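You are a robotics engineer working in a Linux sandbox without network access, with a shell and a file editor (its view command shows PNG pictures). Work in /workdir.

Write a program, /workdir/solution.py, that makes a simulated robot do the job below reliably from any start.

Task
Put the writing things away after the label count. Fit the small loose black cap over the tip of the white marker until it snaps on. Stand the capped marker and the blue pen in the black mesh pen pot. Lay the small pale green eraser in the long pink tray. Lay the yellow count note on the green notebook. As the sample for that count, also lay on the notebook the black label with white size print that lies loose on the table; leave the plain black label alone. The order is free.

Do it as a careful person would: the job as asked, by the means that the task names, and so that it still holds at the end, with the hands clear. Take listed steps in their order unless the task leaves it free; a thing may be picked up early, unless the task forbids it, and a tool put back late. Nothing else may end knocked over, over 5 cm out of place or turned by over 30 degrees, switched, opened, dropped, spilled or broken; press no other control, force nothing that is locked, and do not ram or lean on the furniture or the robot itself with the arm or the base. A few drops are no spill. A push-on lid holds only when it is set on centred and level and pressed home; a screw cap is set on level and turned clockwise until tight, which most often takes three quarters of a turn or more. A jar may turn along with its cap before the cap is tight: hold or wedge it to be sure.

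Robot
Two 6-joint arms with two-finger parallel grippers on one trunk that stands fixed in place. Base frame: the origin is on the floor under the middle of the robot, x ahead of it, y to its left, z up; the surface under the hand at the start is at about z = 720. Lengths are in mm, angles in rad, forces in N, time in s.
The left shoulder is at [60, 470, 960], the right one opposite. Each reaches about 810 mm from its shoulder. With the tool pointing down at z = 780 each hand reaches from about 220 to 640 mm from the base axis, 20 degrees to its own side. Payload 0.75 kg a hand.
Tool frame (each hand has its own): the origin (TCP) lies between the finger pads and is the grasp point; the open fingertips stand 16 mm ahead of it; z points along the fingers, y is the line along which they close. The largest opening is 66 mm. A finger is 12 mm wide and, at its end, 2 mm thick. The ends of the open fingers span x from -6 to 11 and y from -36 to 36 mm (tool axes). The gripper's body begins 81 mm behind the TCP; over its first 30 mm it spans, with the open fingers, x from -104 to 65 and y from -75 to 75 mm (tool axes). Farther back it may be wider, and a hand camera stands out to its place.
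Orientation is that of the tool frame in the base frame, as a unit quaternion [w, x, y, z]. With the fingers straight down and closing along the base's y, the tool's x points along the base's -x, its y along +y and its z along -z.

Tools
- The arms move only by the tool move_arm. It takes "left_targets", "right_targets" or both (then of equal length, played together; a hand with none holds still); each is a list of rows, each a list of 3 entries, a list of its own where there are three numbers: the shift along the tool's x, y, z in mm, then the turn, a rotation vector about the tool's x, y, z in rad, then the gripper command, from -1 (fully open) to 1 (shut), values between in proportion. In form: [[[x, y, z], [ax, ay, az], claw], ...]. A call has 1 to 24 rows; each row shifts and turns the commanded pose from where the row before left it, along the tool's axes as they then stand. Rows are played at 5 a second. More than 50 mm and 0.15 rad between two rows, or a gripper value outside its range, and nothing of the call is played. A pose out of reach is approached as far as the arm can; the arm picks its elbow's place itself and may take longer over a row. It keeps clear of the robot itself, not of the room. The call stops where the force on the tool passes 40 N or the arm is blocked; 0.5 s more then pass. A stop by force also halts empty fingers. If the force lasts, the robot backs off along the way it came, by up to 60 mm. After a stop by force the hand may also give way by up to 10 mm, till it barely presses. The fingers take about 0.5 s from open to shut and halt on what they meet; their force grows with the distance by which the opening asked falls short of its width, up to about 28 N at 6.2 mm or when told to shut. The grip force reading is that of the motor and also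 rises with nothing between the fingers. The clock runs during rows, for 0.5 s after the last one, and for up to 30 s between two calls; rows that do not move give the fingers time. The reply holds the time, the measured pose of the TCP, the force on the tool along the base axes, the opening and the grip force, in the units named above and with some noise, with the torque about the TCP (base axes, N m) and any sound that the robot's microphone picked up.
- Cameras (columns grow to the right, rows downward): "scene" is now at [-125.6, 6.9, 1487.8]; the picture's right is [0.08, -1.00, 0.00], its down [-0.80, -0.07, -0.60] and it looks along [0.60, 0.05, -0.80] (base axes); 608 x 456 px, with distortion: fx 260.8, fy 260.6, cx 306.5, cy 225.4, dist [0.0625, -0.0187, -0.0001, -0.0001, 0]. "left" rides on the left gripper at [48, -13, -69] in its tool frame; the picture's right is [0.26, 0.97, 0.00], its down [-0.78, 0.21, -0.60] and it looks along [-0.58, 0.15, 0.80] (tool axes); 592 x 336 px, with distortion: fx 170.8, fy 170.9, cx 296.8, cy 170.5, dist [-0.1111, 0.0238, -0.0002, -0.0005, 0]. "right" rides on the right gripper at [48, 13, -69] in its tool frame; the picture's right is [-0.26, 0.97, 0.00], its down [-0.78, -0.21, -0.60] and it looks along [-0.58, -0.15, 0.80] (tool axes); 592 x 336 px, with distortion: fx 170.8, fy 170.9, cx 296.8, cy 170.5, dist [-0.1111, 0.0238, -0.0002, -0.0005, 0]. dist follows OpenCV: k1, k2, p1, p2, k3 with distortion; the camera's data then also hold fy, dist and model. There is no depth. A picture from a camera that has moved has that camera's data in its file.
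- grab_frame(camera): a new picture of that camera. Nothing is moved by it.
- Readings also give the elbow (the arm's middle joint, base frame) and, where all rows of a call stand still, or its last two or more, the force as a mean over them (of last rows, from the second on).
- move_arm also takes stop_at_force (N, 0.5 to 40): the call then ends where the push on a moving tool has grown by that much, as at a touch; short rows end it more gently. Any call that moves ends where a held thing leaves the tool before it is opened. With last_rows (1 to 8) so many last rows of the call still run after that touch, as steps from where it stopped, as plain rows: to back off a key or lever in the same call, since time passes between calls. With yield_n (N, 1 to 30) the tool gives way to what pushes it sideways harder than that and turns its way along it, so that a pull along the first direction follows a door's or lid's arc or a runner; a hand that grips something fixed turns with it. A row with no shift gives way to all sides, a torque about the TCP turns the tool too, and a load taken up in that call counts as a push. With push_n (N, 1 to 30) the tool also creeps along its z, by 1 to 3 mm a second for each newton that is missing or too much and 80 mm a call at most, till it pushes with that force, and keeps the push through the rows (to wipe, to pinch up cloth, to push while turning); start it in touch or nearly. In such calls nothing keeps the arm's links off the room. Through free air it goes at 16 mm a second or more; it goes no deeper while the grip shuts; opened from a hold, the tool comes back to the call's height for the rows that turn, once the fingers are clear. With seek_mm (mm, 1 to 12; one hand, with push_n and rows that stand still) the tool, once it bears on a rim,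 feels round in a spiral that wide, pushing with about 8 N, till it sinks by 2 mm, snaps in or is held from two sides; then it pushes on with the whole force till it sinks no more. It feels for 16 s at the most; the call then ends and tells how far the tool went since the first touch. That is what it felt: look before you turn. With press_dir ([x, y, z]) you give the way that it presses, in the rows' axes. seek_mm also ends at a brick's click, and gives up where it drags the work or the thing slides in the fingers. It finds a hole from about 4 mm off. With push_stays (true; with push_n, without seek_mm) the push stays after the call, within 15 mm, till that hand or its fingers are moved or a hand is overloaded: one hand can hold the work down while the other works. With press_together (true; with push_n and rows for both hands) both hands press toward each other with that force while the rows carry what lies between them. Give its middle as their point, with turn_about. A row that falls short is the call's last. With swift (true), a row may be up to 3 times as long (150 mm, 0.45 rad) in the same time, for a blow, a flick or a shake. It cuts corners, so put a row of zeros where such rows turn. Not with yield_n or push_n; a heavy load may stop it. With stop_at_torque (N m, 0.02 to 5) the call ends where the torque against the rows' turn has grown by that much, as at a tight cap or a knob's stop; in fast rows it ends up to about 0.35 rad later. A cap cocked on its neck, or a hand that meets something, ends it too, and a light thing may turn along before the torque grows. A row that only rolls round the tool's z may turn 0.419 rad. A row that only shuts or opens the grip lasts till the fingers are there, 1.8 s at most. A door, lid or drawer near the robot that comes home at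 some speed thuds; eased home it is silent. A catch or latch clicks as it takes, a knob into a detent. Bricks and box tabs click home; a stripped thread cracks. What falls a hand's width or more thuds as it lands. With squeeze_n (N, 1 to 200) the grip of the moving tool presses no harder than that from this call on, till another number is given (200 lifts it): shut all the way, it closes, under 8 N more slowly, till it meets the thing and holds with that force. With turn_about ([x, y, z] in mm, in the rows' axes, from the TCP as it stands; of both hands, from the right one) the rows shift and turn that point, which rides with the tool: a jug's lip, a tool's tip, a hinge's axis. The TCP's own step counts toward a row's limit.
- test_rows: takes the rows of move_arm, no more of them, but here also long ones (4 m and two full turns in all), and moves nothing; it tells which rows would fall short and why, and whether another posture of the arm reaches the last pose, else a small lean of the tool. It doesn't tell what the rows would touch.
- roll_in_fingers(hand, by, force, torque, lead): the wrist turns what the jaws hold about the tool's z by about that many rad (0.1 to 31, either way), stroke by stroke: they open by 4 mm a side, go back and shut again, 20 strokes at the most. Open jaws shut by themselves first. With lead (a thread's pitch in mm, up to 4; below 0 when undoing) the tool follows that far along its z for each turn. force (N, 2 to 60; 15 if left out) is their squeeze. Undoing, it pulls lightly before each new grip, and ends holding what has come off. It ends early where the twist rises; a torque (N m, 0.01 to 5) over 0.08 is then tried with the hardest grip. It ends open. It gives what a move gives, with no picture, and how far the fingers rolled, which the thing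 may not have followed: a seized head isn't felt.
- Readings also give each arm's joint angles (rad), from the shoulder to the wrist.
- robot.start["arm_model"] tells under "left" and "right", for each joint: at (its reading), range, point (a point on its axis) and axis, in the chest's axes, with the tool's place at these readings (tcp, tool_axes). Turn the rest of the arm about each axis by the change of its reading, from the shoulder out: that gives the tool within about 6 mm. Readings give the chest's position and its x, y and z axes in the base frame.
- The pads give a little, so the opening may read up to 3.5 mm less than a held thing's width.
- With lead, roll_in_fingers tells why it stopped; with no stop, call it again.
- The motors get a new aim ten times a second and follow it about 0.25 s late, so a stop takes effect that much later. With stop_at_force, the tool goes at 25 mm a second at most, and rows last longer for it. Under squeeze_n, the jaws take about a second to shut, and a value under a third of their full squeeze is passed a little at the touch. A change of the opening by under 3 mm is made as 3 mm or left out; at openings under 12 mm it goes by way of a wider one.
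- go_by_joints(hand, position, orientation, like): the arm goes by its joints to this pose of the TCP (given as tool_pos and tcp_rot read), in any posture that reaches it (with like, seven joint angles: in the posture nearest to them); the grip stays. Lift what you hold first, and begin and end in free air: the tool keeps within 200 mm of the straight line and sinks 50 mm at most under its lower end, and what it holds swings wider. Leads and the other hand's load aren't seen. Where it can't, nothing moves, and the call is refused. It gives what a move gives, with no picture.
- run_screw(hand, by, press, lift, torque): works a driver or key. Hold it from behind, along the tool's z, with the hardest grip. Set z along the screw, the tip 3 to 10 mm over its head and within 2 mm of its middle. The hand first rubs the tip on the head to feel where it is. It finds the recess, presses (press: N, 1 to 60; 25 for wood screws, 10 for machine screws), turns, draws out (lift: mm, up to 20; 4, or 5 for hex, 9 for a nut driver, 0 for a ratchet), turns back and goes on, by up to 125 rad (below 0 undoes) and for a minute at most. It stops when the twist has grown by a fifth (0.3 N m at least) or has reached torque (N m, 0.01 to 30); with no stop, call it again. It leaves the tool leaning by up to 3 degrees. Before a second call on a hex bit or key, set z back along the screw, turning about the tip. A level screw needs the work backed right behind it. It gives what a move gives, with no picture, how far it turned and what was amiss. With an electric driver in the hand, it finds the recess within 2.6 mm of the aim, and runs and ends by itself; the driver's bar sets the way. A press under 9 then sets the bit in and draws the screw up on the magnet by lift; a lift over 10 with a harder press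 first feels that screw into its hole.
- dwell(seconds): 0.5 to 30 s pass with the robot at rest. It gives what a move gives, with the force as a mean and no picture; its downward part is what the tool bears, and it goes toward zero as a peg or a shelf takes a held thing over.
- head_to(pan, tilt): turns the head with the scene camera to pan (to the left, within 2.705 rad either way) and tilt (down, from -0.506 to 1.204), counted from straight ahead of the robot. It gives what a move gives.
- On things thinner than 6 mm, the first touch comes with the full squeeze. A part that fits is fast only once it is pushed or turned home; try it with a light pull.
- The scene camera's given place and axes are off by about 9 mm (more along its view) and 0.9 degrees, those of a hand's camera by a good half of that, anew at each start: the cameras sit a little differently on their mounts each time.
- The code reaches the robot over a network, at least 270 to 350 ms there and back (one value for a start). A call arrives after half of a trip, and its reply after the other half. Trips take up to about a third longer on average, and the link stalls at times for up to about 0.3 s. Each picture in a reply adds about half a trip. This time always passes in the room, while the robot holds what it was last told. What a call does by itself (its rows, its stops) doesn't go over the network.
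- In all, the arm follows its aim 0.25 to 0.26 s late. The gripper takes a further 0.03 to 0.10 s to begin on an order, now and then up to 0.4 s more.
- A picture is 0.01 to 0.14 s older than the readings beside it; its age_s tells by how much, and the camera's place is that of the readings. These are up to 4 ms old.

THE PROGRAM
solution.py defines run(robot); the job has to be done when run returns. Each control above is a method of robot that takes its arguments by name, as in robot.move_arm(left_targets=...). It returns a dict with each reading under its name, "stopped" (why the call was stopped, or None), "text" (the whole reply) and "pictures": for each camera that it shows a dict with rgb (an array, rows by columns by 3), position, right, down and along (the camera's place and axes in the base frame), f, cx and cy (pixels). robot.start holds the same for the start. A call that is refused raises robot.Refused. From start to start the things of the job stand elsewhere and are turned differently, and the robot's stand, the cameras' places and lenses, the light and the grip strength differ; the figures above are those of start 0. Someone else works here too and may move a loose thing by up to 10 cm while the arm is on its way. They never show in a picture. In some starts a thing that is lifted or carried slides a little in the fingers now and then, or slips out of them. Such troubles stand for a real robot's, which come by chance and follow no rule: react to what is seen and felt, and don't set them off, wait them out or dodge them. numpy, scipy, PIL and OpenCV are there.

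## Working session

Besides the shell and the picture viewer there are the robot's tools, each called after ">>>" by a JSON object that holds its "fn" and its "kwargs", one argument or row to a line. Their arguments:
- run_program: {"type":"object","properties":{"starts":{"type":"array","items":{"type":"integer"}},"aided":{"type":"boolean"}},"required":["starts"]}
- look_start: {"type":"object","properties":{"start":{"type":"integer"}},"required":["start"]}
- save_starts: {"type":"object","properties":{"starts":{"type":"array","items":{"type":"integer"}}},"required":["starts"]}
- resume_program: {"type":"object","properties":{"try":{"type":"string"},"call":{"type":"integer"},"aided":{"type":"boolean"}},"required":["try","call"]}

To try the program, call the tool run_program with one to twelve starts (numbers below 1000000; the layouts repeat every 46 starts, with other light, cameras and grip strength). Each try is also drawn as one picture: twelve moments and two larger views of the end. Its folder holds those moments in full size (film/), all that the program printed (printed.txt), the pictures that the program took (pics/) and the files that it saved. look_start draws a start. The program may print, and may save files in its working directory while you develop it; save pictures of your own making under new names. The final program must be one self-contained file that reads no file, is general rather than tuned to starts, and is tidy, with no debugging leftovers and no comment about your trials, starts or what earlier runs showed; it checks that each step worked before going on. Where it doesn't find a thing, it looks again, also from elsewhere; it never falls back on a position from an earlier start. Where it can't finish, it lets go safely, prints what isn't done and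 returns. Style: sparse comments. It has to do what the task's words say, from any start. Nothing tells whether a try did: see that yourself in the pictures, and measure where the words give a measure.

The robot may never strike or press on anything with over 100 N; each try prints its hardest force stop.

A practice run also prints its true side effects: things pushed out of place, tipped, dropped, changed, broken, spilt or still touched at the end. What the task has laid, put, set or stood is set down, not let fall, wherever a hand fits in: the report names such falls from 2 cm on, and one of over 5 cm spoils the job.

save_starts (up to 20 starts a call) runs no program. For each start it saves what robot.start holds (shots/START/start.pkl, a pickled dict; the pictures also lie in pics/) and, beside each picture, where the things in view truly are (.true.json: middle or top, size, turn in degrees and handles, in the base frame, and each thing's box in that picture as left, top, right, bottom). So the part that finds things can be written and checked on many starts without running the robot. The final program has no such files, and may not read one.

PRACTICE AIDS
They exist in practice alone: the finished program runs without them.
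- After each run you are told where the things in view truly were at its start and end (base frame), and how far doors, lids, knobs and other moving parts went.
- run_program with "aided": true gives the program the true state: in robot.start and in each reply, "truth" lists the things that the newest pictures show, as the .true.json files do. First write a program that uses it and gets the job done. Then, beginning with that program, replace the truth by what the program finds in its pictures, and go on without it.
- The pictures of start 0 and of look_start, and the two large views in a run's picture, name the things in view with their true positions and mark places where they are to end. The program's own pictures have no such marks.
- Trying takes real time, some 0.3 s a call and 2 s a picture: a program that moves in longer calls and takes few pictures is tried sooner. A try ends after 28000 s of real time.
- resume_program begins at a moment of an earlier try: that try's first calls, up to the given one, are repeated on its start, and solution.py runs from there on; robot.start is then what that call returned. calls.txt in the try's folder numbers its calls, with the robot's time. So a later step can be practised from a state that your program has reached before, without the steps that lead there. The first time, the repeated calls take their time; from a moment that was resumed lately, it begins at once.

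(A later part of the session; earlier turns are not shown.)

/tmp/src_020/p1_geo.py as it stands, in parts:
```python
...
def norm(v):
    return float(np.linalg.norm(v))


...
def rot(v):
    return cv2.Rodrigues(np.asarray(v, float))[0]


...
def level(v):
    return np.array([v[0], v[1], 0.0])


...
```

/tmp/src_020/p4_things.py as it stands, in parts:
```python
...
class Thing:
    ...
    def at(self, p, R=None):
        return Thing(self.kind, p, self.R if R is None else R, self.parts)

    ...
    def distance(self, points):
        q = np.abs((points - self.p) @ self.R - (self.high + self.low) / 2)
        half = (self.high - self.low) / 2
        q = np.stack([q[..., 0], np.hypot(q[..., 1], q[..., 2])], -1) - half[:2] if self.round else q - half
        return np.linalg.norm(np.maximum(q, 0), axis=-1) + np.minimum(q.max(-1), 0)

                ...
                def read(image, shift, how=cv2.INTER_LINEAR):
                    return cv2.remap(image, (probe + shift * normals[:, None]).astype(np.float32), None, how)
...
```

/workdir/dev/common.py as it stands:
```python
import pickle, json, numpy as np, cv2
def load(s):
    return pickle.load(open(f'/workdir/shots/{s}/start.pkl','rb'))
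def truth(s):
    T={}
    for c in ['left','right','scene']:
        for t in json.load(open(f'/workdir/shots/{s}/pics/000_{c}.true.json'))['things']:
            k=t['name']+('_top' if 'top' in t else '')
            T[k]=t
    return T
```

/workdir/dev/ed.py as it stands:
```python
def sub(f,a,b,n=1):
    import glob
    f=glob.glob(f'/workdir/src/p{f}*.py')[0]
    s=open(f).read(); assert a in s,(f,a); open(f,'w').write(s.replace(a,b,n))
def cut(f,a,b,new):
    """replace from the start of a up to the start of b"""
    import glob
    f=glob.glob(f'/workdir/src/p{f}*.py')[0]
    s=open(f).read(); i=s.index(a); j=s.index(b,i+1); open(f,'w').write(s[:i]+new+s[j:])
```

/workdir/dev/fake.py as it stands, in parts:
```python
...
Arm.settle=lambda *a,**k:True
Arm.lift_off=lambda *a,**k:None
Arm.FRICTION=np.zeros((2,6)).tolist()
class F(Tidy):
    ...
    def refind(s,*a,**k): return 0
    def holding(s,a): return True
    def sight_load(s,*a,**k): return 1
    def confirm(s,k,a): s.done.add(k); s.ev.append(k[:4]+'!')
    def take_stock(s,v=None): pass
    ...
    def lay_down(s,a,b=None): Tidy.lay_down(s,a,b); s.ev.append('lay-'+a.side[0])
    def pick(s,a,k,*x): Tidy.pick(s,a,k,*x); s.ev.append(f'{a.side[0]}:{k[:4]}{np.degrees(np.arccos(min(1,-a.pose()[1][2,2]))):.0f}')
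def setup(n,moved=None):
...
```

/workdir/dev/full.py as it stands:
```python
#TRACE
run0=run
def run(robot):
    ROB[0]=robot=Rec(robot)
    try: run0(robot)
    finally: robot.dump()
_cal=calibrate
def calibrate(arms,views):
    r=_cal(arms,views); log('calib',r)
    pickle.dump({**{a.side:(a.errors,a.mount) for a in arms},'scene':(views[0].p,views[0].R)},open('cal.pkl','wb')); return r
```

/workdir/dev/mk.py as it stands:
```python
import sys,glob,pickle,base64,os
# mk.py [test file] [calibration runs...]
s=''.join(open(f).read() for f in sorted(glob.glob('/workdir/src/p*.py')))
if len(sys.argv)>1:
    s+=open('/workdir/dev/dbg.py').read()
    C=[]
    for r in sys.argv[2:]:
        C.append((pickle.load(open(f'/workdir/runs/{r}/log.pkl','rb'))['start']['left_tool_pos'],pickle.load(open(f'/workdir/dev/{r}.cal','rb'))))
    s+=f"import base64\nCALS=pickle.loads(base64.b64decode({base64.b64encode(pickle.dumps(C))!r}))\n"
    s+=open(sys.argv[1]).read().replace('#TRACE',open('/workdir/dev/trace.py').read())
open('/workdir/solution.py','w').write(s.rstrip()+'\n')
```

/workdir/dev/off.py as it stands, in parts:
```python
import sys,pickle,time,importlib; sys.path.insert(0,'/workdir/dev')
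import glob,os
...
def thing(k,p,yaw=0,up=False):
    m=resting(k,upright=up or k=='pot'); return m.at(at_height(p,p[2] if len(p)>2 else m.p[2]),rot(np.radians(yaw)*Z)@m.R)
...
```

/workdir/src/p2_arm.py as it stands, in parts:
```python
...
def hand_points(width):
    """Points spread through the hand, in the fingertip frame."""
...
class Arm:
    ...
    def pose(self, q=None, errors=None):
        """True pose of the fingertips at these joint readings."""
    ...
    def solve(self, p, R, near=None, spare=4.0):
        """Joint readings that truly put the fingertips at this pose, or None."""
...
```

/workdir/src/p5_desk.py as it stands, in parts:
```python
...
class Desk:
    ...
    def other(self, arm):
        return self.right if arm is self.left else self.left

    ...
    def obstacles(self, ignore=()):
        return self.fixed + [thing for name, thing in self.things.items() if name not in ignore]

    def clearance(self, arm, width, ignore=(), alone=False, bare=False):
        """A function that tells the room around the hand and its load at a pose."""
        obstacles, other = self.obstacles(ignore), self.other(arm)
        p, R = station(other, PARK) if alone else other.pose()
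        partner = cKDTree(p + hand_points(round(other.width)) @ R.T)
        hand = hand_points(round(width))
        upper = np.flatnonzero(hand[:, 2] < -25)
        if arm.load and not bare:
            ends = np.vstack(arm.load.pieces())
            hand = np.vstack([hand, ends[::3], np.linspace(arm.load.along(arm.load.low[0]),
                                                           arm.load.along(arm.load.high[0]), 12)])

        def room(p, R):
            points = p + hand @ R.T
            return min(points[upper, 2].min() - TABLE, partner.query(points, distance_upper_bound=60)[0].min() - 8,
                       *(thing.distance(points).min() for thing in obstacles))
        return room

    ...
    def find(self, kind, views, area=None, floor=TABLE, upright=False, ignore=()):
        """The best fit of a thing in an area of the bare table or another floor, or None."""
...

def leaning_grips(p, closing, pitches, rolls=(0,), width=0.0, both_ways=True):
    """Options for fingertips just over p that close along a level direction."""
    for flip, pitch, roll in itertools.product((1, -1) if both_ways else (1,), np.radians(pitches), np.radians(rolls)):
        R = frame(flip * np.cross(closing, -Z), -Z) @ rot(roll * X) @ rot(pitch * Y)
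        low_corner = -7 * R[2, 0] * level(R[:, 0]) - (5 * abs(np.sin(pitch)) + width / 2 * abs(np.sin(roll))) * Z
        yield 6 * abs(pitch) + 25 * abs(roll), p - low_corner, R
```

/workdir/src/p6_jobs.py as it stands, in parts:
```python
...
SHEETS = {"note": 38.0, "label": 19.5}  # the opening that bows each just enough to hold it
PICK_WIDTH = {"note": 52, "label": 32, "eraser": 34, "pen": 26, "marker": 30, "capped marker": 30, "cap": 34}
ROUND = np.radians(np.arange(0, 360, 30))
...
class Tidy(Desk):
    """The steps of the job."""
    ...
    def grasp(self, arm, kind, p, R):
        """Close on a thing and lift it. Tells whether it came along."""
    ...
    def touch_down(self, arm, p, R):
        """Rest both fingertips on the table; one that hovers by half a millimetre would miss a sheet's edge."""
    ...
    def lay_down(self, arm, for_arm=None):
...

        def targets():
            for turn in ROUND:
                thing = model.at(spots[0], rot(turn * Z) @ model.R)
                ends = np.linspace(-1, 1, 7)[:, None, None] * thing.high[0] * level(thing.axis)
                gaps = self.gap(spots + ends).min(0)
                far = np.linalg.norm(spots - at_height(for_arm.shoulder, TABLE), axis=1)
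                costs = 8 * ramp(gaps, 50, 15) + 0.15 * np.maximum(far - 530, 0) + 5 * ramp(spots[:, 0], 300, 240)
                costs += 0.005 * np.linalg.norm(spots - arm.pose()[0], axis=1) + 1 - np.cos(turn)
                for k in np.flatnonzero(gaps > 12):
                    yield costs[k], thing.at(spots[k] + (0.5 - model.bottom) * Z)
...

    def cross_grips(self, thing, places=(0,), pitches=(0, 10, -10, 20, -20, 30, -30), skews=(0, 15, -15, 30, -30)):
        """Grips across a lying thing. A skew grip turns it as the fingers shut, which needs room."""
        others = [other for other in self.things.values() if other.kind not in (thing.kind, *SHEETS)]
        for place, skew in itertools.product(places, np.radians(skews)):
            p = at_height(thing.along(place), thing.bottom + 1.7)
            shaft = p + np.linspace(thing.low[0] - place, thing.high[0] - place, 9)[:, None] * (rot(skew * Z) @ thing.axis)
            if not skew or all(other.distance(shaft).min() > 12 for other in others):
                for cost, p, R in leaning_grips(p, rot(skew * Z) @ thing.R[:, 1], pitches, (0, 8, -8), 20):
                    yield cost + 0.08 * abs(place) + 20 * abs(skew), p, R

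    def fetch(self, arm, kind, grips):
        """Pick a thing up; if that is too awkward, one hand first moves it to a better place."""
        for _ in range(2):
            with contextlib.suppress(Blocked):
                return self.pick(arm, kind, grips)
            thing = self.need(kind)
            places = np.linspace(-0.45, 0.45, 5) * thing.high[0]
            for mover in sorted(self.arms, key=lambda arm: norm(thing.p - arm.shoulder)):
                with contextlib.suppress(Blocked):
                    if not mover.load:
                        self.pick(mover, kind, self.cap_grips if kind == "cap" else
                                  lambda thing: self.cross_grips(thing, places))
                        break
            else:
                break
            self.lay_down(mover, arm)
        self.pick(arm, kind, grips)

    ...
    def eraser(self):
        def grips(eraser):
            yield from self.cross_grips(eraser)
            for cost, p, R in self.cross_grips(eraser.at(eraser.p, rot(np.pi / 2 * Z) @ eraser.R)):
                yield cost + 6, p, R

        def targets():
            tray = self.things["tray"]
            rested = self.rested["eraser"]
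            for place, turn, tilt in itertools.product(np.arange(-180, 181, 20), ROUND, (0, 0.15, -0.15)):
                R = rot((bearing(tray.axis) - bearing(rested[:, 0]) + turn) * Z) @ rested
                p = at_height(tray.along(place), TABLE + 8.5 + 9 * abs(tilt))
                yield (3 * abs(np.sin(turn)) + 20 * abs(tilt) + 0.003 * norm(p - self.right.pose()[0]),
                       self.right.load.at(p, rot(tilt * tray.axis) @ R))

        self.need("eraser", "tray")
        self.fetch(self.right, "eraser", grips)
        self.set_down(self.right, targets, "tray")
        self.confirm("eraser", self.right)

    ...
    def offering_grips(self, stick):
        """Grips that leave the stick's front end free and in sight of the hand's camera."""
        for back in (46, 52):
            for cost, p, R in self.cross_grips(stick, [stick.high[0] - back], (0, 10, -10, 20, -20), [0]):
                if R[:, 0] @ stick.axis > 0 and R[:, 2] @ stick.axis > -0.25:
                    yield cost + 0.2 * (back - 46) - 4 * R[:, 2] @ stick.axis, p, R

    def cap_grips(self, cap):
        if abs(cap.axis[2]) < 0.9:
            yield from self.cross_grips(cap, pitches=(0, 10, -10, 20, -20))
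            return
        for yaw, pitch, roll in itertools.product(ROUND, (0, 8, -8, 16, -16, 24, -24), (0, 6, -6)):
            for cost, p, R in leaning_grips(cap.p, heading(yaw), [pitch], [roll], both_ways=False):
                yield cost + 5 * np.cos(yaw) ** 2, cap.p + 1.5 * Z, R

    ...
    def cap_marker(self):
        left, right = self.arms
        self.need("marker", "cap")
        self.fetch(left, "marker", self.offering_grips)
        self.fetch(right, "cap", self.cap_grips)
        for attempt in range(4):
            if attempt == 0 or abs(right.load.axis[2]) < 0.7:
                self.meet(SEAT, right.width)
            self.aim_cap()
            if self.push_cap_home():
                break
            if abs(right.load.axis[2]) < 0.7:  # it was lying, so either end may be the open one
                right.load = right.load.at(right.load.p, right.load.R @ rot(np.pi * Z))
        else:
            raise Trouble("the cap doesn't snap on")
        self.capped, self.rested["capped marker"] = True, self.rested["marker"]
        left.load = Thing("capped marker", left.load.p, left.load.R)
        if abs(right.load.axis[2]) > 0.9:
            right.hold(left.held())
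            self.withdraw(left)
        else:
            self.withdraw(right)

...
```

```bash
cd /workdir; cat > /tmp/e2.py <<'EOF'
import sys; sys.path.insert(0,'/workdir/dev')
from ed import *
sub(6,"pitches=(0, 10, -10, 20, -20, 30, -30), skews=(0, 15, -15, 30, -30)):","pitches=range(-40, 41, 10), skews=range(-30, 31, 15)):")
sub(6,"pitches, (0, 8, -8), 20):","pitches, (0, 8, -8, 15, -15), 20):")
sub(6,'"eraser": 34','"eraser": 32')
cut(6,"            places = np.linspace(-0.45","            for mover in","")
sub(6,"""                        self.pick(mover, kind, self.cap_grips if kind == "cap" else
                                  lambda thing: self.cross_grips(thing, places))
""","""                        self.pick(mover, kind, self.any_grips)
""")
sub(6,"""    def fetch(self""","""    def any_grips(self, thing):
        if thing.kind == "cap":
            yield from self.cap_grips(thing)
        elif thing.kind == "eraser":
            yield from self.cross_grips(thing)
            for cost, p, R in self.cross_grips(thing.at(thing.p, rot(np.pi / 2 * Z) @ thing.R)):
                yield cost + 6, p, R
        else:
            yield from self.cross_grips(thing, np.linspace(-0.45, 0.45, 5) * thing.high[0])

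    def fetch(self""")
cut(6,"        def grips(eraser):","        def targets():\n            tray","")
sub(6,'self.fetch(self.right, "eraser", grips)','self.fetch(self.right, "eraser", self.any_grips)')
sub(6,'self.fetch(right, "cap", self.cap_grips)','self.fetch(right, "cap", self.any_grips)')
EOF
python3 /tmp/e2.py; cd dev; python3 - <<'EOF'
s=open('fake.py').read()
s=s.replace("Arm.lift_off=lambda *a,**k:None","Arm.lift_off=lambda *a,**k:None\nArm.anchor=lambda *a,**k:None")
s=s.replace("    def holding(s,a): return True","    def holding(s,a): return True\n    def find(s,*a,**k): return None\n    def touch_down(s,*a): pass")
s=s.replace("""    def pick(s,a,k,*x): Tidy.pick(s,a,k,*x); s.ev.append(f'{a.side[0]}:{k[:4]}{np.degrees(np.arccos(min(1,-a.pose()[1][2,2]))):.0f}')""",
"""    def grasp(s,a,k,p,R):
        t=s.things[k]; gap=s.clearance(a,PICK_WIDTH[k],[k])(p,R)
        s.ev.append(f'{a.side[0]}:{k[:4]}(p{np.degrees(np.arcsin(R[2,0])):.0f} r{np.degrees(np.arcsin(R[2,1])):.0f} s{0 if t.upright else np.degrees(np.arcsin(np.clip(R[:,1]@t.axis,-1,1))):.0f} g{gap:.0f})')
        return Tidy.grasp(s,a,k,p,R)""")
open('fake.py','w').write(s)
EOF
(OMP_NUM_THREADS=1 python3 fake.py $(seq 0 19) > f0.txt 2>&1 &  OMP_NUM_THREADS=1 python3 fake.py $(seq 20 39) > f1.txt 2>&1; wait); cat f0.txt f1.txt
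```

```text
0 r:eras(p0 r0 s0 g32) eras! slide l:labe(p0 r0 s90 g32) labe! r:mark(p0 r0 s0 g18) lay-r l:mark(p0 r0 s0 g19) r:cap(p0 r0 s0 g48) capp! l:pen(p0 r0 s0 g32) pen! slide l:note(p0 r0 s90 g32) note!  [112, 1098] 6
1 r:eras(p10 r0 s-0 g30) eras! slide l:labe(p0 r0 s90 g25) labe! l:mark(p20 r-8 s0 g4) r:cap(p24 r0 s0 g15) capp! l:pen(p10 r-15 s0 g15) pen! slide l:note(p0 r0 s90 g32) note!  [100, 904] 7
2 r:eras(p10 r0 s0 g15) eras! slide l:labe(p0 r0 s90 g32) labe! l:mark(p20 r-8 s0 g4) r:cap(p0 r0 s0 g41) capp! l:pen(p-10 r-8 s0 g18) pen! l:note(p0 r0 s0 g17) note!  [94, 882] 4
3 r:eras(p20 r0 s0 g13) eras! slide l:labe(p0 r0 s90 g32) labe! l:mark(p20 r-8 s0 g4) r:cap(p0 r0 s0 g35) capp! l:pen(p0 r0 s-0 g23) pen! l:note(p0 r0 s-0 g25) note!  [94, 870] 4
label: there is no way to slide the label
4 r:eras(p-40 r0 s-0 g3) eras! slide l:mark(p20 r-8 s0 g4) r:cap(p8 r-6 s0 g5) capp! r:pen(p30 r0 s0 g19) lay-r l:pen(p0 r0 s-0 g32) pen! l:note(p0 r0 s0 g17) note! slide l:labe(p0 r0 s90 g14) labe!  [114, 1076] 17
5 r:eras(p0 r0 s-0 g22) eras! slide l:labe(p0 r0 s90 g32) labe! l:mark(p20 r-8 s0 g4) r:cap(p0 r0 s0 g45) capp! l:pen(p20 r0 s0 g19) pen! l:note(p0 r0 s0 g17) note!  [94, 892] 6
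6 r:eras(p-20 r0 s-90 g19) eras! slide l:labe(p0 r0 s90 g31) labe! r:mark(p20 r0 s0 g17) lay-r l:mark(p0 r0 s0 g32) r:cap(p0 r0 s0 g26) capp! l:pen(p0 r0 s0 g22) pen! slide l:note(p0 r0 s90 g32) note!  [112, 1098] 8
7 r:eras(p0 r0 s0 g20) eras! slide slide l:labe(p0 r0 s90 g31) labe! r:mark(p0 r0 s0 g8) lay-r l:mark(p0 r0 s0 g32) r:cap(p0 r0 s0 g46) capp! l:pen(p19 r15 s0 g21) pen! slide l:note(p0 r0 s90 g32) note!  [118, 1124] 7
label: there is no way to slide the label
8 r:eras(p-10 r0 s0 g18) eras! slide r:mark(p0 r0 s0 g18) lay-r l:mark(p10 r0 s-0 g27) r:cap(p-8 r0 s0 g20) capp! l:pen(p10 r0 s0 g23) pen! slide l:note(p0 r0 s90 g32) note! slide l:labe(p0 r0 s90 g31) labe!  [120, 1106] 8
9 r:eras(p0 r0 s15 g7) eras! slide l:labe(p0 r0 s90 g20) labe! l:mark(p20 r-8 s0 g4) r:cap(p0 r0 s0 g31) capp! l:pen(p10 r0 s-0 g30) pen! l:note(p0 r0 s0 g17) note!  [94, 901] 7
10 r:eras(p0 r0 s-0 g31) eras! slide l:labe(p0 r0 s90 g32) labe! r:mark(p20 r0 s0 g17) lay-r l:mark(p0 r0 s0 g32) r:cap(p0 r0 s0 g15) capp! l:pen(p0 r0 s-0 g32) pen! slide l:note(p0 r0 s90 g32) note!  [112, 1047] 6
11 r:eras(p10 r0 s0 g25) eras! slide slide slide l:labe(p0 r0 s90 g31) labe! r:mark(p0 r0 s0 g18) lay-r l:mark(p0 r0 s0 g32) r:cap(p8 r0 s0 g15) capp! r:pen(p0 r0 s0 g32) lay-r l:pen(p0 r0 s-0 g32) pen! slide l:note(p0 r0 s90 g32) note!  [134, 1188] 7
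12 r:eras(p30 r0 s-0 g18) eras! slide l:labe(p0 r0 s90 g25) labe! l:mark(p20 r-8 s0 g4) r:cap(p0 r0 s0 g32) capp! l:pen(p30 r0 s-0 g23) lay-l l:pen(p0 r0 s-0 g21) pen! slide l:note(p0 r0 s90 g32) note!  [111, 1007] 7
13 r:eras(p20 r0 s-0 g26) eras! slide l:labe(p0 r0 s90 g32) labe! r:mark(p0 r0 s0 g18) lay-r l:mark(p0 r0 s-0 g32) r:cap(p0 r0 s0 g15) capp! l:pen(p-10 r-15 s-0 g12) pen! slide l:note(p0 r0 s90 g32) note!  [112, 1069] 6
14 r:eras(p-10 r0 s0 g15) eras! slide l:labe(p0 r0 s90 g12) labe! l:mark(p20 r-8 s0 g4) r:cap(p-8 r0 s0 g22) capp! l:pen(p20 r0 s-0 g15) pen! l:note(p0 r0 s-0 g25) note!  [94, 916] 4
15 r:eras(p-10 r0 s0 g13) eras! slide l:labe(p0 r0 s90 g19) labe! r:mark(p0 r0 s0 g18) lay-r l:mark(p0 r0 s0 g24) r:cap(p0 r0 s0 g19) capp! l:pen(p-10 r-15 s0 g5) pen! slide l:note(p0 r0 s90 g32) note!  [112, 1085] 7
label: there is no way to slide the label
16 r:eras(p-20 r0 s0 g20) eras! slide r:mark(p0 r0 s0 g18) lay-r l:mark(p0 r0 s0 g18) r:cap(p0 r0 s0 g45) capp! r:pen(p0 r0 s-0 g18) lay-r l:pen(p0 r0 s0 g24) pen! slide l:note(p0 r0 s90 g21) note! slide l:labe(p0 r0 s90 g25) labe!  [130, 1292] 8
label: there is no way to slide the label
17 r:eras(p0 r8 s0 g12) eras! slide l:mark(p20 r-8 s0 g4) r:cap(p0 r0 s0 g24) capp! l:pen(p20 r0 s-0 g26) pen! slide l:note(p0 r0 s90 g32) note! slide l:labe(p0 r0 s90 g32) labe!  [110, 1011] 7
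18 r:eras(p10 r0 s-0 g29) eras! slide l:labe(p0 r0 s90 g31) labe! r:mark(p0 r0 s0 g18) lay-r l:mark(p0 r0 s0 g32) r:cap(p0 r0 s0 g17) capp! l:pen(p20 r0 s0 g13) pen! slide l:note(p0 r0 s90 g32) note!  [112, 1047] 8
19 r:eras(p30 r8 s-0 g13) eras! slide l:labe(p0 r0 s90 g25) labe! r:mark(p0 r0 s0 g18) lay-r l:mark(p0 r0 s0 g24) r:cap(p24 r0 s0 g23) capp! l:pen(p0 r0 s0 g20) pen! slide l:note(p0 r0 s-0 g32) note!  [112, 1160] 7
20 r:eras(p10 r0 s0 g18) eras! slide l:labe(p0 r0 s90 g21) labe! r:mark(p0 r0 s0 g18) lay-r l:mark(p0 r0 s0 g32) r:cap(p0 r0 s0 g45) capp! r:pen(p29 r-15 s-14 g12) lay-r l:pen(p0 r0 s0 g31) pen! slide l:note(p0 r0 s90 g32) note!  [122, 1161] 23
label: there is no way to slide the label
21 r:eras(p-20 r0 s-0 g25) eras! slide r:mark(p0 r0 s0 g18) lay-r l:mark(p0 r0 s0 g32) r:cap(p0 r0 s0 g23) capp! l:pen(p10 r8 s0 g15) pen! slide l:note(p0 r0 s90 g32) note! slide l:labe(p0 r0 s90 g31) labe!  [120, 1155] 7
22 r:eras(p0 r0 s-0 g12) eras! slide l:labe(p0 r0 s90 g32) labe! r:mark(p0 r0 s0 g18) lay-r l:mark(p10 r0 s-0 g27) r:cap(p0 r0 s0 g15) capp! l:pen(p-10 r0 s-0 g30) pen! slide l:note(p0 r0 s90 g26) note!  [112, 1083] 7
23 r:eras(p-10 r-8 s-0 g5) eras! slide l:labe(p0 r0 s90 g30) labe! l:mark(p20 r-8 s0 g4) r:cap(p0 r0 s0 g22) capp! l:pen(p20 r0 s0 g14) pen! slide l:note(p0 r0 s90 g32) note!  [101, 924] 9
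24 r:eras(p10 r0 s-0 g15) eras! slide slide l:labe(p0 r0 s90 g32) labe! r:mark(p0 r0 s0 g18) lay-r l:mark(p10 r0 s0 g24) r:cap(p0 r0 s0 g48) capp! l:pen(p0 r0 s0 g19) pen! slide l:note(p0 r0 s90 g32) note!  [118, 1161] 7
25 r:eras(p-10 r0 s-0 g17) eras! slide l:labe(p0 r0 s90 g25) labe! r:mark(p0 r0 s0 g18) lay-r l:mark(p10 r0 s0 g27) r:cap(p-8 r0 s0 g21) capp! l:pen(p0 r-8 s-0 g15) pen! slide l:note(p0 r0 s90 g32) note!  [112, 1081] 7
26 r:eras(p0 r0 s-0 g32) eras! slide l:labe(p0 r0 s90 g25) labe! l:mark(p20 r-8 s0 g4) r:cap(p0 r0 s0 g32) capp! l:pen(p19 r-15 s14 g13) lay-l l:pen(p0 r0 s0 g31) pen! slide l:note(p0 r0 s90 g32) note!  [110, 934] 16
label: there is no way to slide the label
27 r:eras(p0 r0 s-0 g18) eras! slide r:mark(p0 r0 s0 g18) lay-r l:mark(p0 r0 s-0 g32) r:cap(p0 r0 s0 g48) capp! l:pen(p0 r0 s-0 g29) pen! slide l:note(p0 r0 s90 g32) note! slide l:labe(p0 r0 s90 g32) labe!  [120, 1116] 7
28 r:eras(p10 r-8 s-0 g5) eras! slide l:labe(p0 r0 s90 g25) labe! l:mark(p20 r-8 s0 g4) r:cap(p0 r0 s0 g17) capp! l:pen(p0 r0 s0 g32) pen! slide l:note(p0 r0 s90 g32) note!  [101, 924] 8
29 r:eras(p10 r0 s0 g30) eras! slide l:labe(p0 r0 s-90 g25) labe! l:mark(p20 r-8 s0 g4) r:cap(p-8 r0 s0 g21) capp! l:pen(p20 r0 s-0 g18) lay-l l:pen(p0 r0 s-0 g27) pen! l:note(p0 r0 s-0 g16) note!  [104, 975] 7
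30 r:eras(p-10 r0 s0 g15) eras! slide l:labe(p0 r0 s90 g32) labe! r:mark(p0 r0 s0 g18) lay-r l:mark(p0 r0 s-0 g32) r:cap(p0 r0 s0 g42) capp! l:pen(p0 r0 s-0 g25) pen! slide l:note(p0 r0 s90 g32) note!  [112, 1083] 6
31 r:eras(p0 r0 s-0 g32) eras! slide l:labe(p0 r0 s90 g32) labe! r:mark(p20 r0 s0 g17) lay-r l:mark(p0 r0 s0 g24) r:cap(p24 r0 s0 g23) capp! l:pen(p0 r0 s-0 g32) pen! slide l:note(p0 r0 s90 g32) note!  [112, 1099] 6
32 r:eras(p10 r0 s-0 g27) eras! slide l:labe(p0 r0 s90 g31) labe! r:mark(p0 r0 s0 g18) lay-r l:mark(p0 r0 s0 g24) r:cap(p0 r0 s0 g28) capp! l:pen(p0 r0 s0 g32) pen! slide l:note(p0 r0 s90 g30) note!  [112, 1068] 6
33 r:eras(p-20 r0 s-0 g23) eras! slide l:labe(p0 r0 s90 g24) labe! r:mark(p20 r0 s0 g17) lay-r l:mark(p0 r0 s0 g32) r:cap(p0 r0 s0 g21) capp! l:pen(p10 r0 s0 g15) pen! slide l:note(p0 r0 s90 g32) note!  [112, 1124] 8
34 r:eras(p-10 r0 s-0 g11) eras! slide l:labe(p0 r0 s90 g21) labe! r:mark(p0 r0 s0 g18) lay-r l:mark(p0 r0 s0 g31) r:cap(p0 r0 s0 g17) capp! l:pen(p0 r0 s0 g32) pen! slide l:note(p0 r0 s90 g32) note!  [112, 1095] 9
35 r:eras(p10 r0 s-0 g11) eras! slide l:labe(p0 r0 s90 g30) labe! r:mark(p0 r0 s0 g18) lay-r l:mark(p0 r0 s0 g25) r:cap(p0 r0 s0 g48) capp! l:pen(p10 r0 s-0 g20) pen! slide l:note(p0 r0 s90 g32) note!  [112, 1021] 6
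36 r:eras(p-20 r8 s0 g18) eras! slide l:labe(p0 r0 s90 g25) labe! l:mark(p20 r-8 s0 g4) r:cap(p0 r0 s0 g19) capp! r:pen(p-40 r0 s0 g20) lay-r l:pen(p0 r0 s-0 g27) pen! slide l:note(p0 r0 s90 g32) note!  [110, 1047] 8
37 r:eras(p-10 r0 s0 g11) eras! slide l:labe(p0 r0 s90 g30) labe! l:mark(p20 r-8 s0 g4) r:cap(p0 r0 s0 g45) capp! l:pen(p20 r-8 s-0 g14) pen! l:note(p0 r0 s0 g17) note!  [94, 870] 5
38 r:eras(p29 r15 s14 g7) eras! slide l:labe(p0 r0 s90 g32) labe! l:mark(p20 r-8 s0 g4) r:cap(p0 r0 s0 g45) capp! l:pen(p0 r0 s-0 g32) pen! l:note(p0 r0 s0 g17) note!  [94, 886] 11
39 r:eras(p30 r0 s-0 g16) eras! slide l:labe(p0 r0 s90 g30) labe! r:mark(p20 r0 s0 g17) lay-r l:mark(p0 r0 s0 g32) r:cap(p0 r0 s0 g44) capp! l:pen(p-10 r0 s0 g12) pen! slide l:note(p0 r0 s90 g32) note!  [112, 1078] 6
```

```bash
cd /workdir/dev; cat > /tmp/l.py <<'EOF'
import sys; sys.path.insert(0,'/workdir/dev')
from fake import *
for n in (1,2,4):
    d=setup(n); a=d.left; t=d.things['marker']; print(n,t.p,t.axis,'near',d.near,'back',d.back)
    for cost,p,R in sorted(d.offering_grips(t),key=lambda o:o[0])[:14]:
        pts=p+hand_points(30)@R.T
        g={k if isinstance(k,str) else f'fix{k}':round(o.distance(pts).min()) for k,o in list(enumerate(d.fixed))+list(d.things.items()) if k!='marker'}
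        print('  ',round(cost,1),f'p{np.degrees(np.arcsin(R[2,0])):.0f} r{np.degrees(np.arcsin(R[2,1])):.0f}',a.solve(p,R) is not None,round(norm(level(p - 216 * R[:, 2] - a.shoulder))),{k:v for k,v in g.items() if v<25})
EOF
python3 /tmp/l.py
```

```text
1 [414.   -1.  726.7] [1. 0. 0.] near 180.0 back 505.0
   1.5 p0 r0 False 601 {'note': 1}
   1.8 p10 r0 True 579 {'note': 1}
   2.2 p0 r0 False 597 {'note': 1}
   2.2 p20 r0 True 559 {'note': 1}
   2.6 p10 r0 True 575 {'note': 2}
   2.9 p20 r0 True 556 {'note': 1}
   3.2 p-10 r0 False 624 {'note': 1}
   3.9 p-10 r0 False 620 {'note': 1}
   5.0 p0 r-8 False 624 {'note': 0}
   5.0 p0 r8 True 577 {'fix1': 24, 'note': 0}
   5.3 p10 r-8 False 603 {'note': 2}
   5.3 p10 r8 True 555 {'note': 0}
   5.7 p0 r-8 False 621 {'note': 4}
   5.7 p0 r8 True 573 {'note': 0}
2 [414.   49.  726.7] [1. 0. 0.] near 180.0 back 505.0
   1.5 p0 r0 True 562 {'note': 1}
   1.8 p10 r0 True 539 {'note': 1}
   2.2 p0 r0 True 558 {'note': 1}
   2.2 p20 r0 True 517 {'note': 1}
   2.6 p10 r0 True 535 {'note': 2}
   2.9 p20 r0 True 514 {'note': 1}
   3.2 p-10 r0 True 587 {'note': 1}
   3.9 p-10 r0 True 583 {'note': 1}
   5.0 p0 r-8 True 585 {'note': 0}
   5.0 p0 r8 True 540 {'fix1': 24, 'note': 0}
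   5.3 p10 r-8 True 562 {'note': 2}
   5.3 p10 r8 True 516 {'note': 0}
   5.7 p0 r-8 True 581 {'note': 4}
   5.7 p0 r8 True 536 {'note': 0}
4 [364.   -1.  726.7] [1. 0. 0.] near 130.0 back 455.0
   1.5 p0 r0 True 571 {'note': 1}
   1.8 p10 r0 True 551 {'note': 1}
   2.2 p0 r0 True 567 {'note': 1}
   2.2 p20 r0 True 534 {'note': 1}
   2.6 p10 r0 True 548 {'note': 2}
   2.9 p20 r0 True 531 {'note': 1}
   3.2 p-10 r0 False 592 {'note': 1}
   3.9 p-10 r0 False 588 {'note': 1}
   5.0 p0 r-8 False 596 {'note': 0}
   5.0 p0 r8 True 546 {'fix1': 24, 'note': 0}
   5.3 p10 r-8 True 577 {'note': 2}
   5.3 p10 r8 True 526 {'note': 0}
   5.7 p0 r-8 False 593 {'note': 4}
   5.7 p0 r8 True 543 {'note': 0}
```

```bash
cd /workdir; cat > /tmp/e3.py <<'EOF'
import sys; sys.path.insert(0,'/workdir/dev')
from ed import *
sub(5,"obstacles, other = self.obstacles(ignore), self.other(arm)","obstacles, other = [thing for thing in self.obstacles(ignore) if thing.high[2] > 1], self.other(arm)")
sub(6,"thing.bottom + 1.7)","thing.bottom + max(1.7, thing.high[2] - 4.2))")
EOF
python3 /tmp/e3.py; cd dev; (OMP_NUM_THREADS=1 python3 fake.py $(seq 0 19) > f0.txt 2>&1 &  OMP_NUM_THREADS=1 python3 fake.py $(seq 20 39) > f1.txt 2>&1; wait); cat f0.txt f1.txt | sed 's/l:labe([^)]*)//; s/l:note([^)]*)//; s/r:eras([^)]*)//; s/[a-z]*!//g; s/\[.*//' | tr -s ' '
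```

```text
0 slide l:mark(p19 r15 s0 g22) r:cap(p0 r0 s0 g48) l:pen(p0 r0 s0 g32) slide 
1 slide l:mark(p20 r0 s0 g27) r:cap(p24 r0 s0 g15) l:pen(p10 r-15 s0 g15) slide 
2 slide l:mark(p0 r0 s0 g31) r:cap(p0 r0 s0 g41) l:pen(p-10 r-8 s0 g18) 
3 slide l:mark(p0 r0 s0 g31) r:cap(p0 r0 s0 g35) l:pen(p0 r0 s-0 g23) 
label: there is no way to slide the label
4 slide l:mark(p0 r0 s0 g31) r:cap(p8 r-6 s0 g5) r:pen(p30 r0 s0 g19) lay-r l:pen(p0 r0 s-0 g32) slide 
5 slide l:mark(p0 r0 s0 g31) r:cap(p0 r0 s0 g45) l:pen(p20 r0 s0 g19) 
6 slide l:mark(p20 r8 s0 g24) r:cap(p0 r0 s0 g26) l:pen(p0 r0 s0 g22) slide 
7 slide slide l:mark(p19 r15 s0 g13) r:cap(p0 r0 s0 g46) l:pen(p19 r15 s0 g21) slide 
label: there is no way to slide the label
8 slide l:mark(p19 r15 s0 g22) r:cap(p-8 r0 s0 g20) l:pen(p10 r0 s0 g23) slide slide 
9 slide l:mark(p0 r0 s0 g31) r:cap(p0 r0 s0 g31) l:pen(p10 r0 s-0 g30) 
10 slide l:mark(p20 r8 s0 g24) r:cap(p0 r0 s0 g15) l:pen(p0 r0 s-0 g32) slide 
11 slide slide slide l:mark(p19 r15 s0 g22) r:cap(p8 r0 s0 g15) r:pen(p0 r0 s0 g32) lay-r l:pen(p0 r0 s-0 g32) slide 
12 slide l:mark(p20 r0 s0 g27) r:cap(p0 r0 s0 g32) l:pen(p30 r0 s-0 g23) lay-l l:pen(p0 r0 s-0 g21) slide 
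13 slide l:mark(p19 r15 s0 g22) r:cap(p0 r0 s0 g15) l:pen(p-10 r-15 s-0 g12) slide 
14 slide l:mark(p0 r0 s0 g31) r:cap(p-8 r0 s0 g22) l:pen(p20 r0 s-0 g15) 
15 slide l:mark(p20 r8 s0 g24) r:cap(p0 r0 s0 g19) l:pen(p-10 r-15 s0 g5) slide 
label: there is no way to slide the label
16 slide l:mark(p20 r8 s0 g22) r:cap(p0 r0 s0 g45) r:pen(p0 r0 s-0 g18) lay-r l:pen(p0 r0 s0 g24) slide slide 
label: there is no way to slide the label
17 slide l:mark(p20 r0 s0 g27) r:cap(p0 r0 s0 g24) l:pen(p20 r0 s-0 g26) slide slide 
18 slide l:mark(p19 r15 s0 g22) r:cap(p0 r0 s0 g17) l:pen(p20 r0 s0 g13) slide 
19 slide l:mark(p19 r15 s0 g22) r:cap(p24 r0 s0 g23) l:pen(p0 r0 s0 g20) slide 
20 slide l:mark(p20 r8 s0 g24) r:cap(p0 r0 s0 g45) r:pen(p29 r-15 s-14 g12) lay-r l:pen(p0 r0 s0 g31) slide 
label: there is no way to slide the label
21 slide l:mark(p19 r15 s0 g22) r:cap(p0 r0 s0 g23) l:pen(p10 r8 s0 g15) slide slide 
22 slide l:mark(p19 r15 s0 g22) r:cap(p0 r0 s0 g15) l:pen(p-10 r0 s-0 g30) slide 
23 slide l:mark(p20 r0 s0 g27) r:cap(p0 r0 s0 g22) l:pen(p20 r0 s0 g14) slide 
24 slide slide l:mark(p19 r15 s0 g22) r:cap(p0 r0 s0 g48) l:pen(p0 r0 s0 g19) slide 
25 slide l:mark(p19 r15 s0 g22) r:cap(p-8 r0 s0 g21) l:pen(p0 r-8 s-0 g15) slide 
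26 slide l:mark(p20 r0 s0 g27) r:cap(p0 r0 s0 g32) l:pen(p19 r-15 s14 g13) lay-l l:pen(p0 r0 s0 g31) slide 
label: there is no way to slide the label
27 slide l:mark(p19 r15 s0 g22) r:cap(p0 r0 s0 g48) l:pen(p0 r0 s-0 g29) slide slide 
28 slide l:mark(p20 r0 s0 g27) r:cap(p0 r0 s0 g17) l:pen(p0 r0 s0 g32) slide 
29 slide l:mark(p0 r0 s0 g21) r:cap(p-8 r0 s0 g21) l:pen(p20 r0 s-0 g18) lay-l l:pen(p0 r0 s-0 g27) 
30 slide l:mark(p19 r15 s0 g22) r:cap(p0 r0 s0 g42) l:pen(p0 r0 s-0 g25) slide 
31 slide l:mark(p20 r8 s0 g24) r:cap(p24 r0 s0 g23) l:pen(p0 r0 s-0 g32) slide 
32 slide l:mark(p19 r15 s0 g22) r:cap(p0 r0 s0 g28) l:pen(p0 r0 s0 g32) slide 
33 slide l:mark(p20 r8 s0 g24) r:cap(p0 r0 s0 g21) l:pen(p10 r0 s0 g29) slide 
34 slide l:mark(p20 r8 s0 g24) r:cap(p0 r0 s0 g17) l:pen(p0 r0 s0 g32) slide 
35 slide l:mark(p19 r15 s0 g22) r:cap(p0 r0 s0 g48) l:pen(p10 r0 s-0 g20) slide 
36 slide l:mark(p20 r0 s0 g27) r:cap(p0 r0 s0 g19) r:pen(p-40 r0 s0 g20) lay-r l:pen(p0 r0 s-0 g27) slide 
37 slide l:mark(p0 r0 s0 g31) r:cap(p0 r0 s0 g45) l:pen(p20 r-8 s-0 g14) 
38 slide l:mark(p0 r0 s0 g31) r:cap(p0 r0 s0 g45) l:pen(p0 r0 s-0 g32) 
39 slide l:mark(p20 r8 s0 g24) r:cap(p0 r0 s0 g44) l:pen(p-10 r0 s0 g12) slide 
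```

```bash
cd /workdir; cat > /tmp/e4.py <<'EOF'
import sys; sys.path.insert(0,'/workdir/dev')
from ed import *
sub(6,"pitches=range(-40, 41, 10), skews=range(-30, 31, 15)):","pitches=range(-40, 41, 10), rolls=(0, 8, -8, 15, -15),\n                    skews=range(-30, 31, 15)):")
sub(6,"pitches, (0, 8, -8, 15, -15), 20):","pitches, rolls):")
sub(6,"(0, 10, -10, 20, -20), [0]):","(0, 10, -10, 20, -20), (0, 8, -8), [0]):")
sub(5,"rolls=(0,), width=0.0, both_ways","rolls=(0,), both_ways")
sub(5,"(5 * abs(np.sin(pitch)) + width / 2 * abs(np.sin(roll))) * Z","5 * (abs(np.sin(pitch)) + abs(np.sin(roll))) * Z")
EOF
python3 /tmp/e4.py; cd dev; (OMP_NUM_THREADS=1 python3 fake.py $(seq 0 19) > f0.txt 2>&1 &  OMP_NUM_THREADS=1 python3 fake.py $(seq 20 39) > f1.txt 2>&1; wait); cat f0.txt f1.txt | sed 's/l:labe([^)]*)//; s/l:note([^)]*)//; s/[a-z]*!//g; s/\[.*//; s/[a-z]:[a-z]*(p-*[12]*0 r-*0 s-*0 g[1-4][0-9])//g' | tr -s ' ' | grep -E 'g[0-9]\)|r-*15|LEFT|rror'; cd ..; python3 dev/mk.py dev/full.py
```

```text
4 r:eras(p-40 r0 s-0 g3) slide r:cap(p8 r-6 s0 g5) r:pen(p30 r0 s0 g19) lay-r slide 
9 r:eras(p0 r0 s15 g7) slide 
20 slide l:mark(p20 r8 s0 g24) r:pen(p29 r-15 s-14 g12) lay-r slide 
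23 r:eras(p-10 r-8 s-0 g5) slide slide 
26 slide l:pen(p19 r-15 s14 g13) lay-l slide 
28 r:eras(p10 r-8 s-0 g5) slide slide 
38 r:eras(p29 r15 s14 g7) slide 
```

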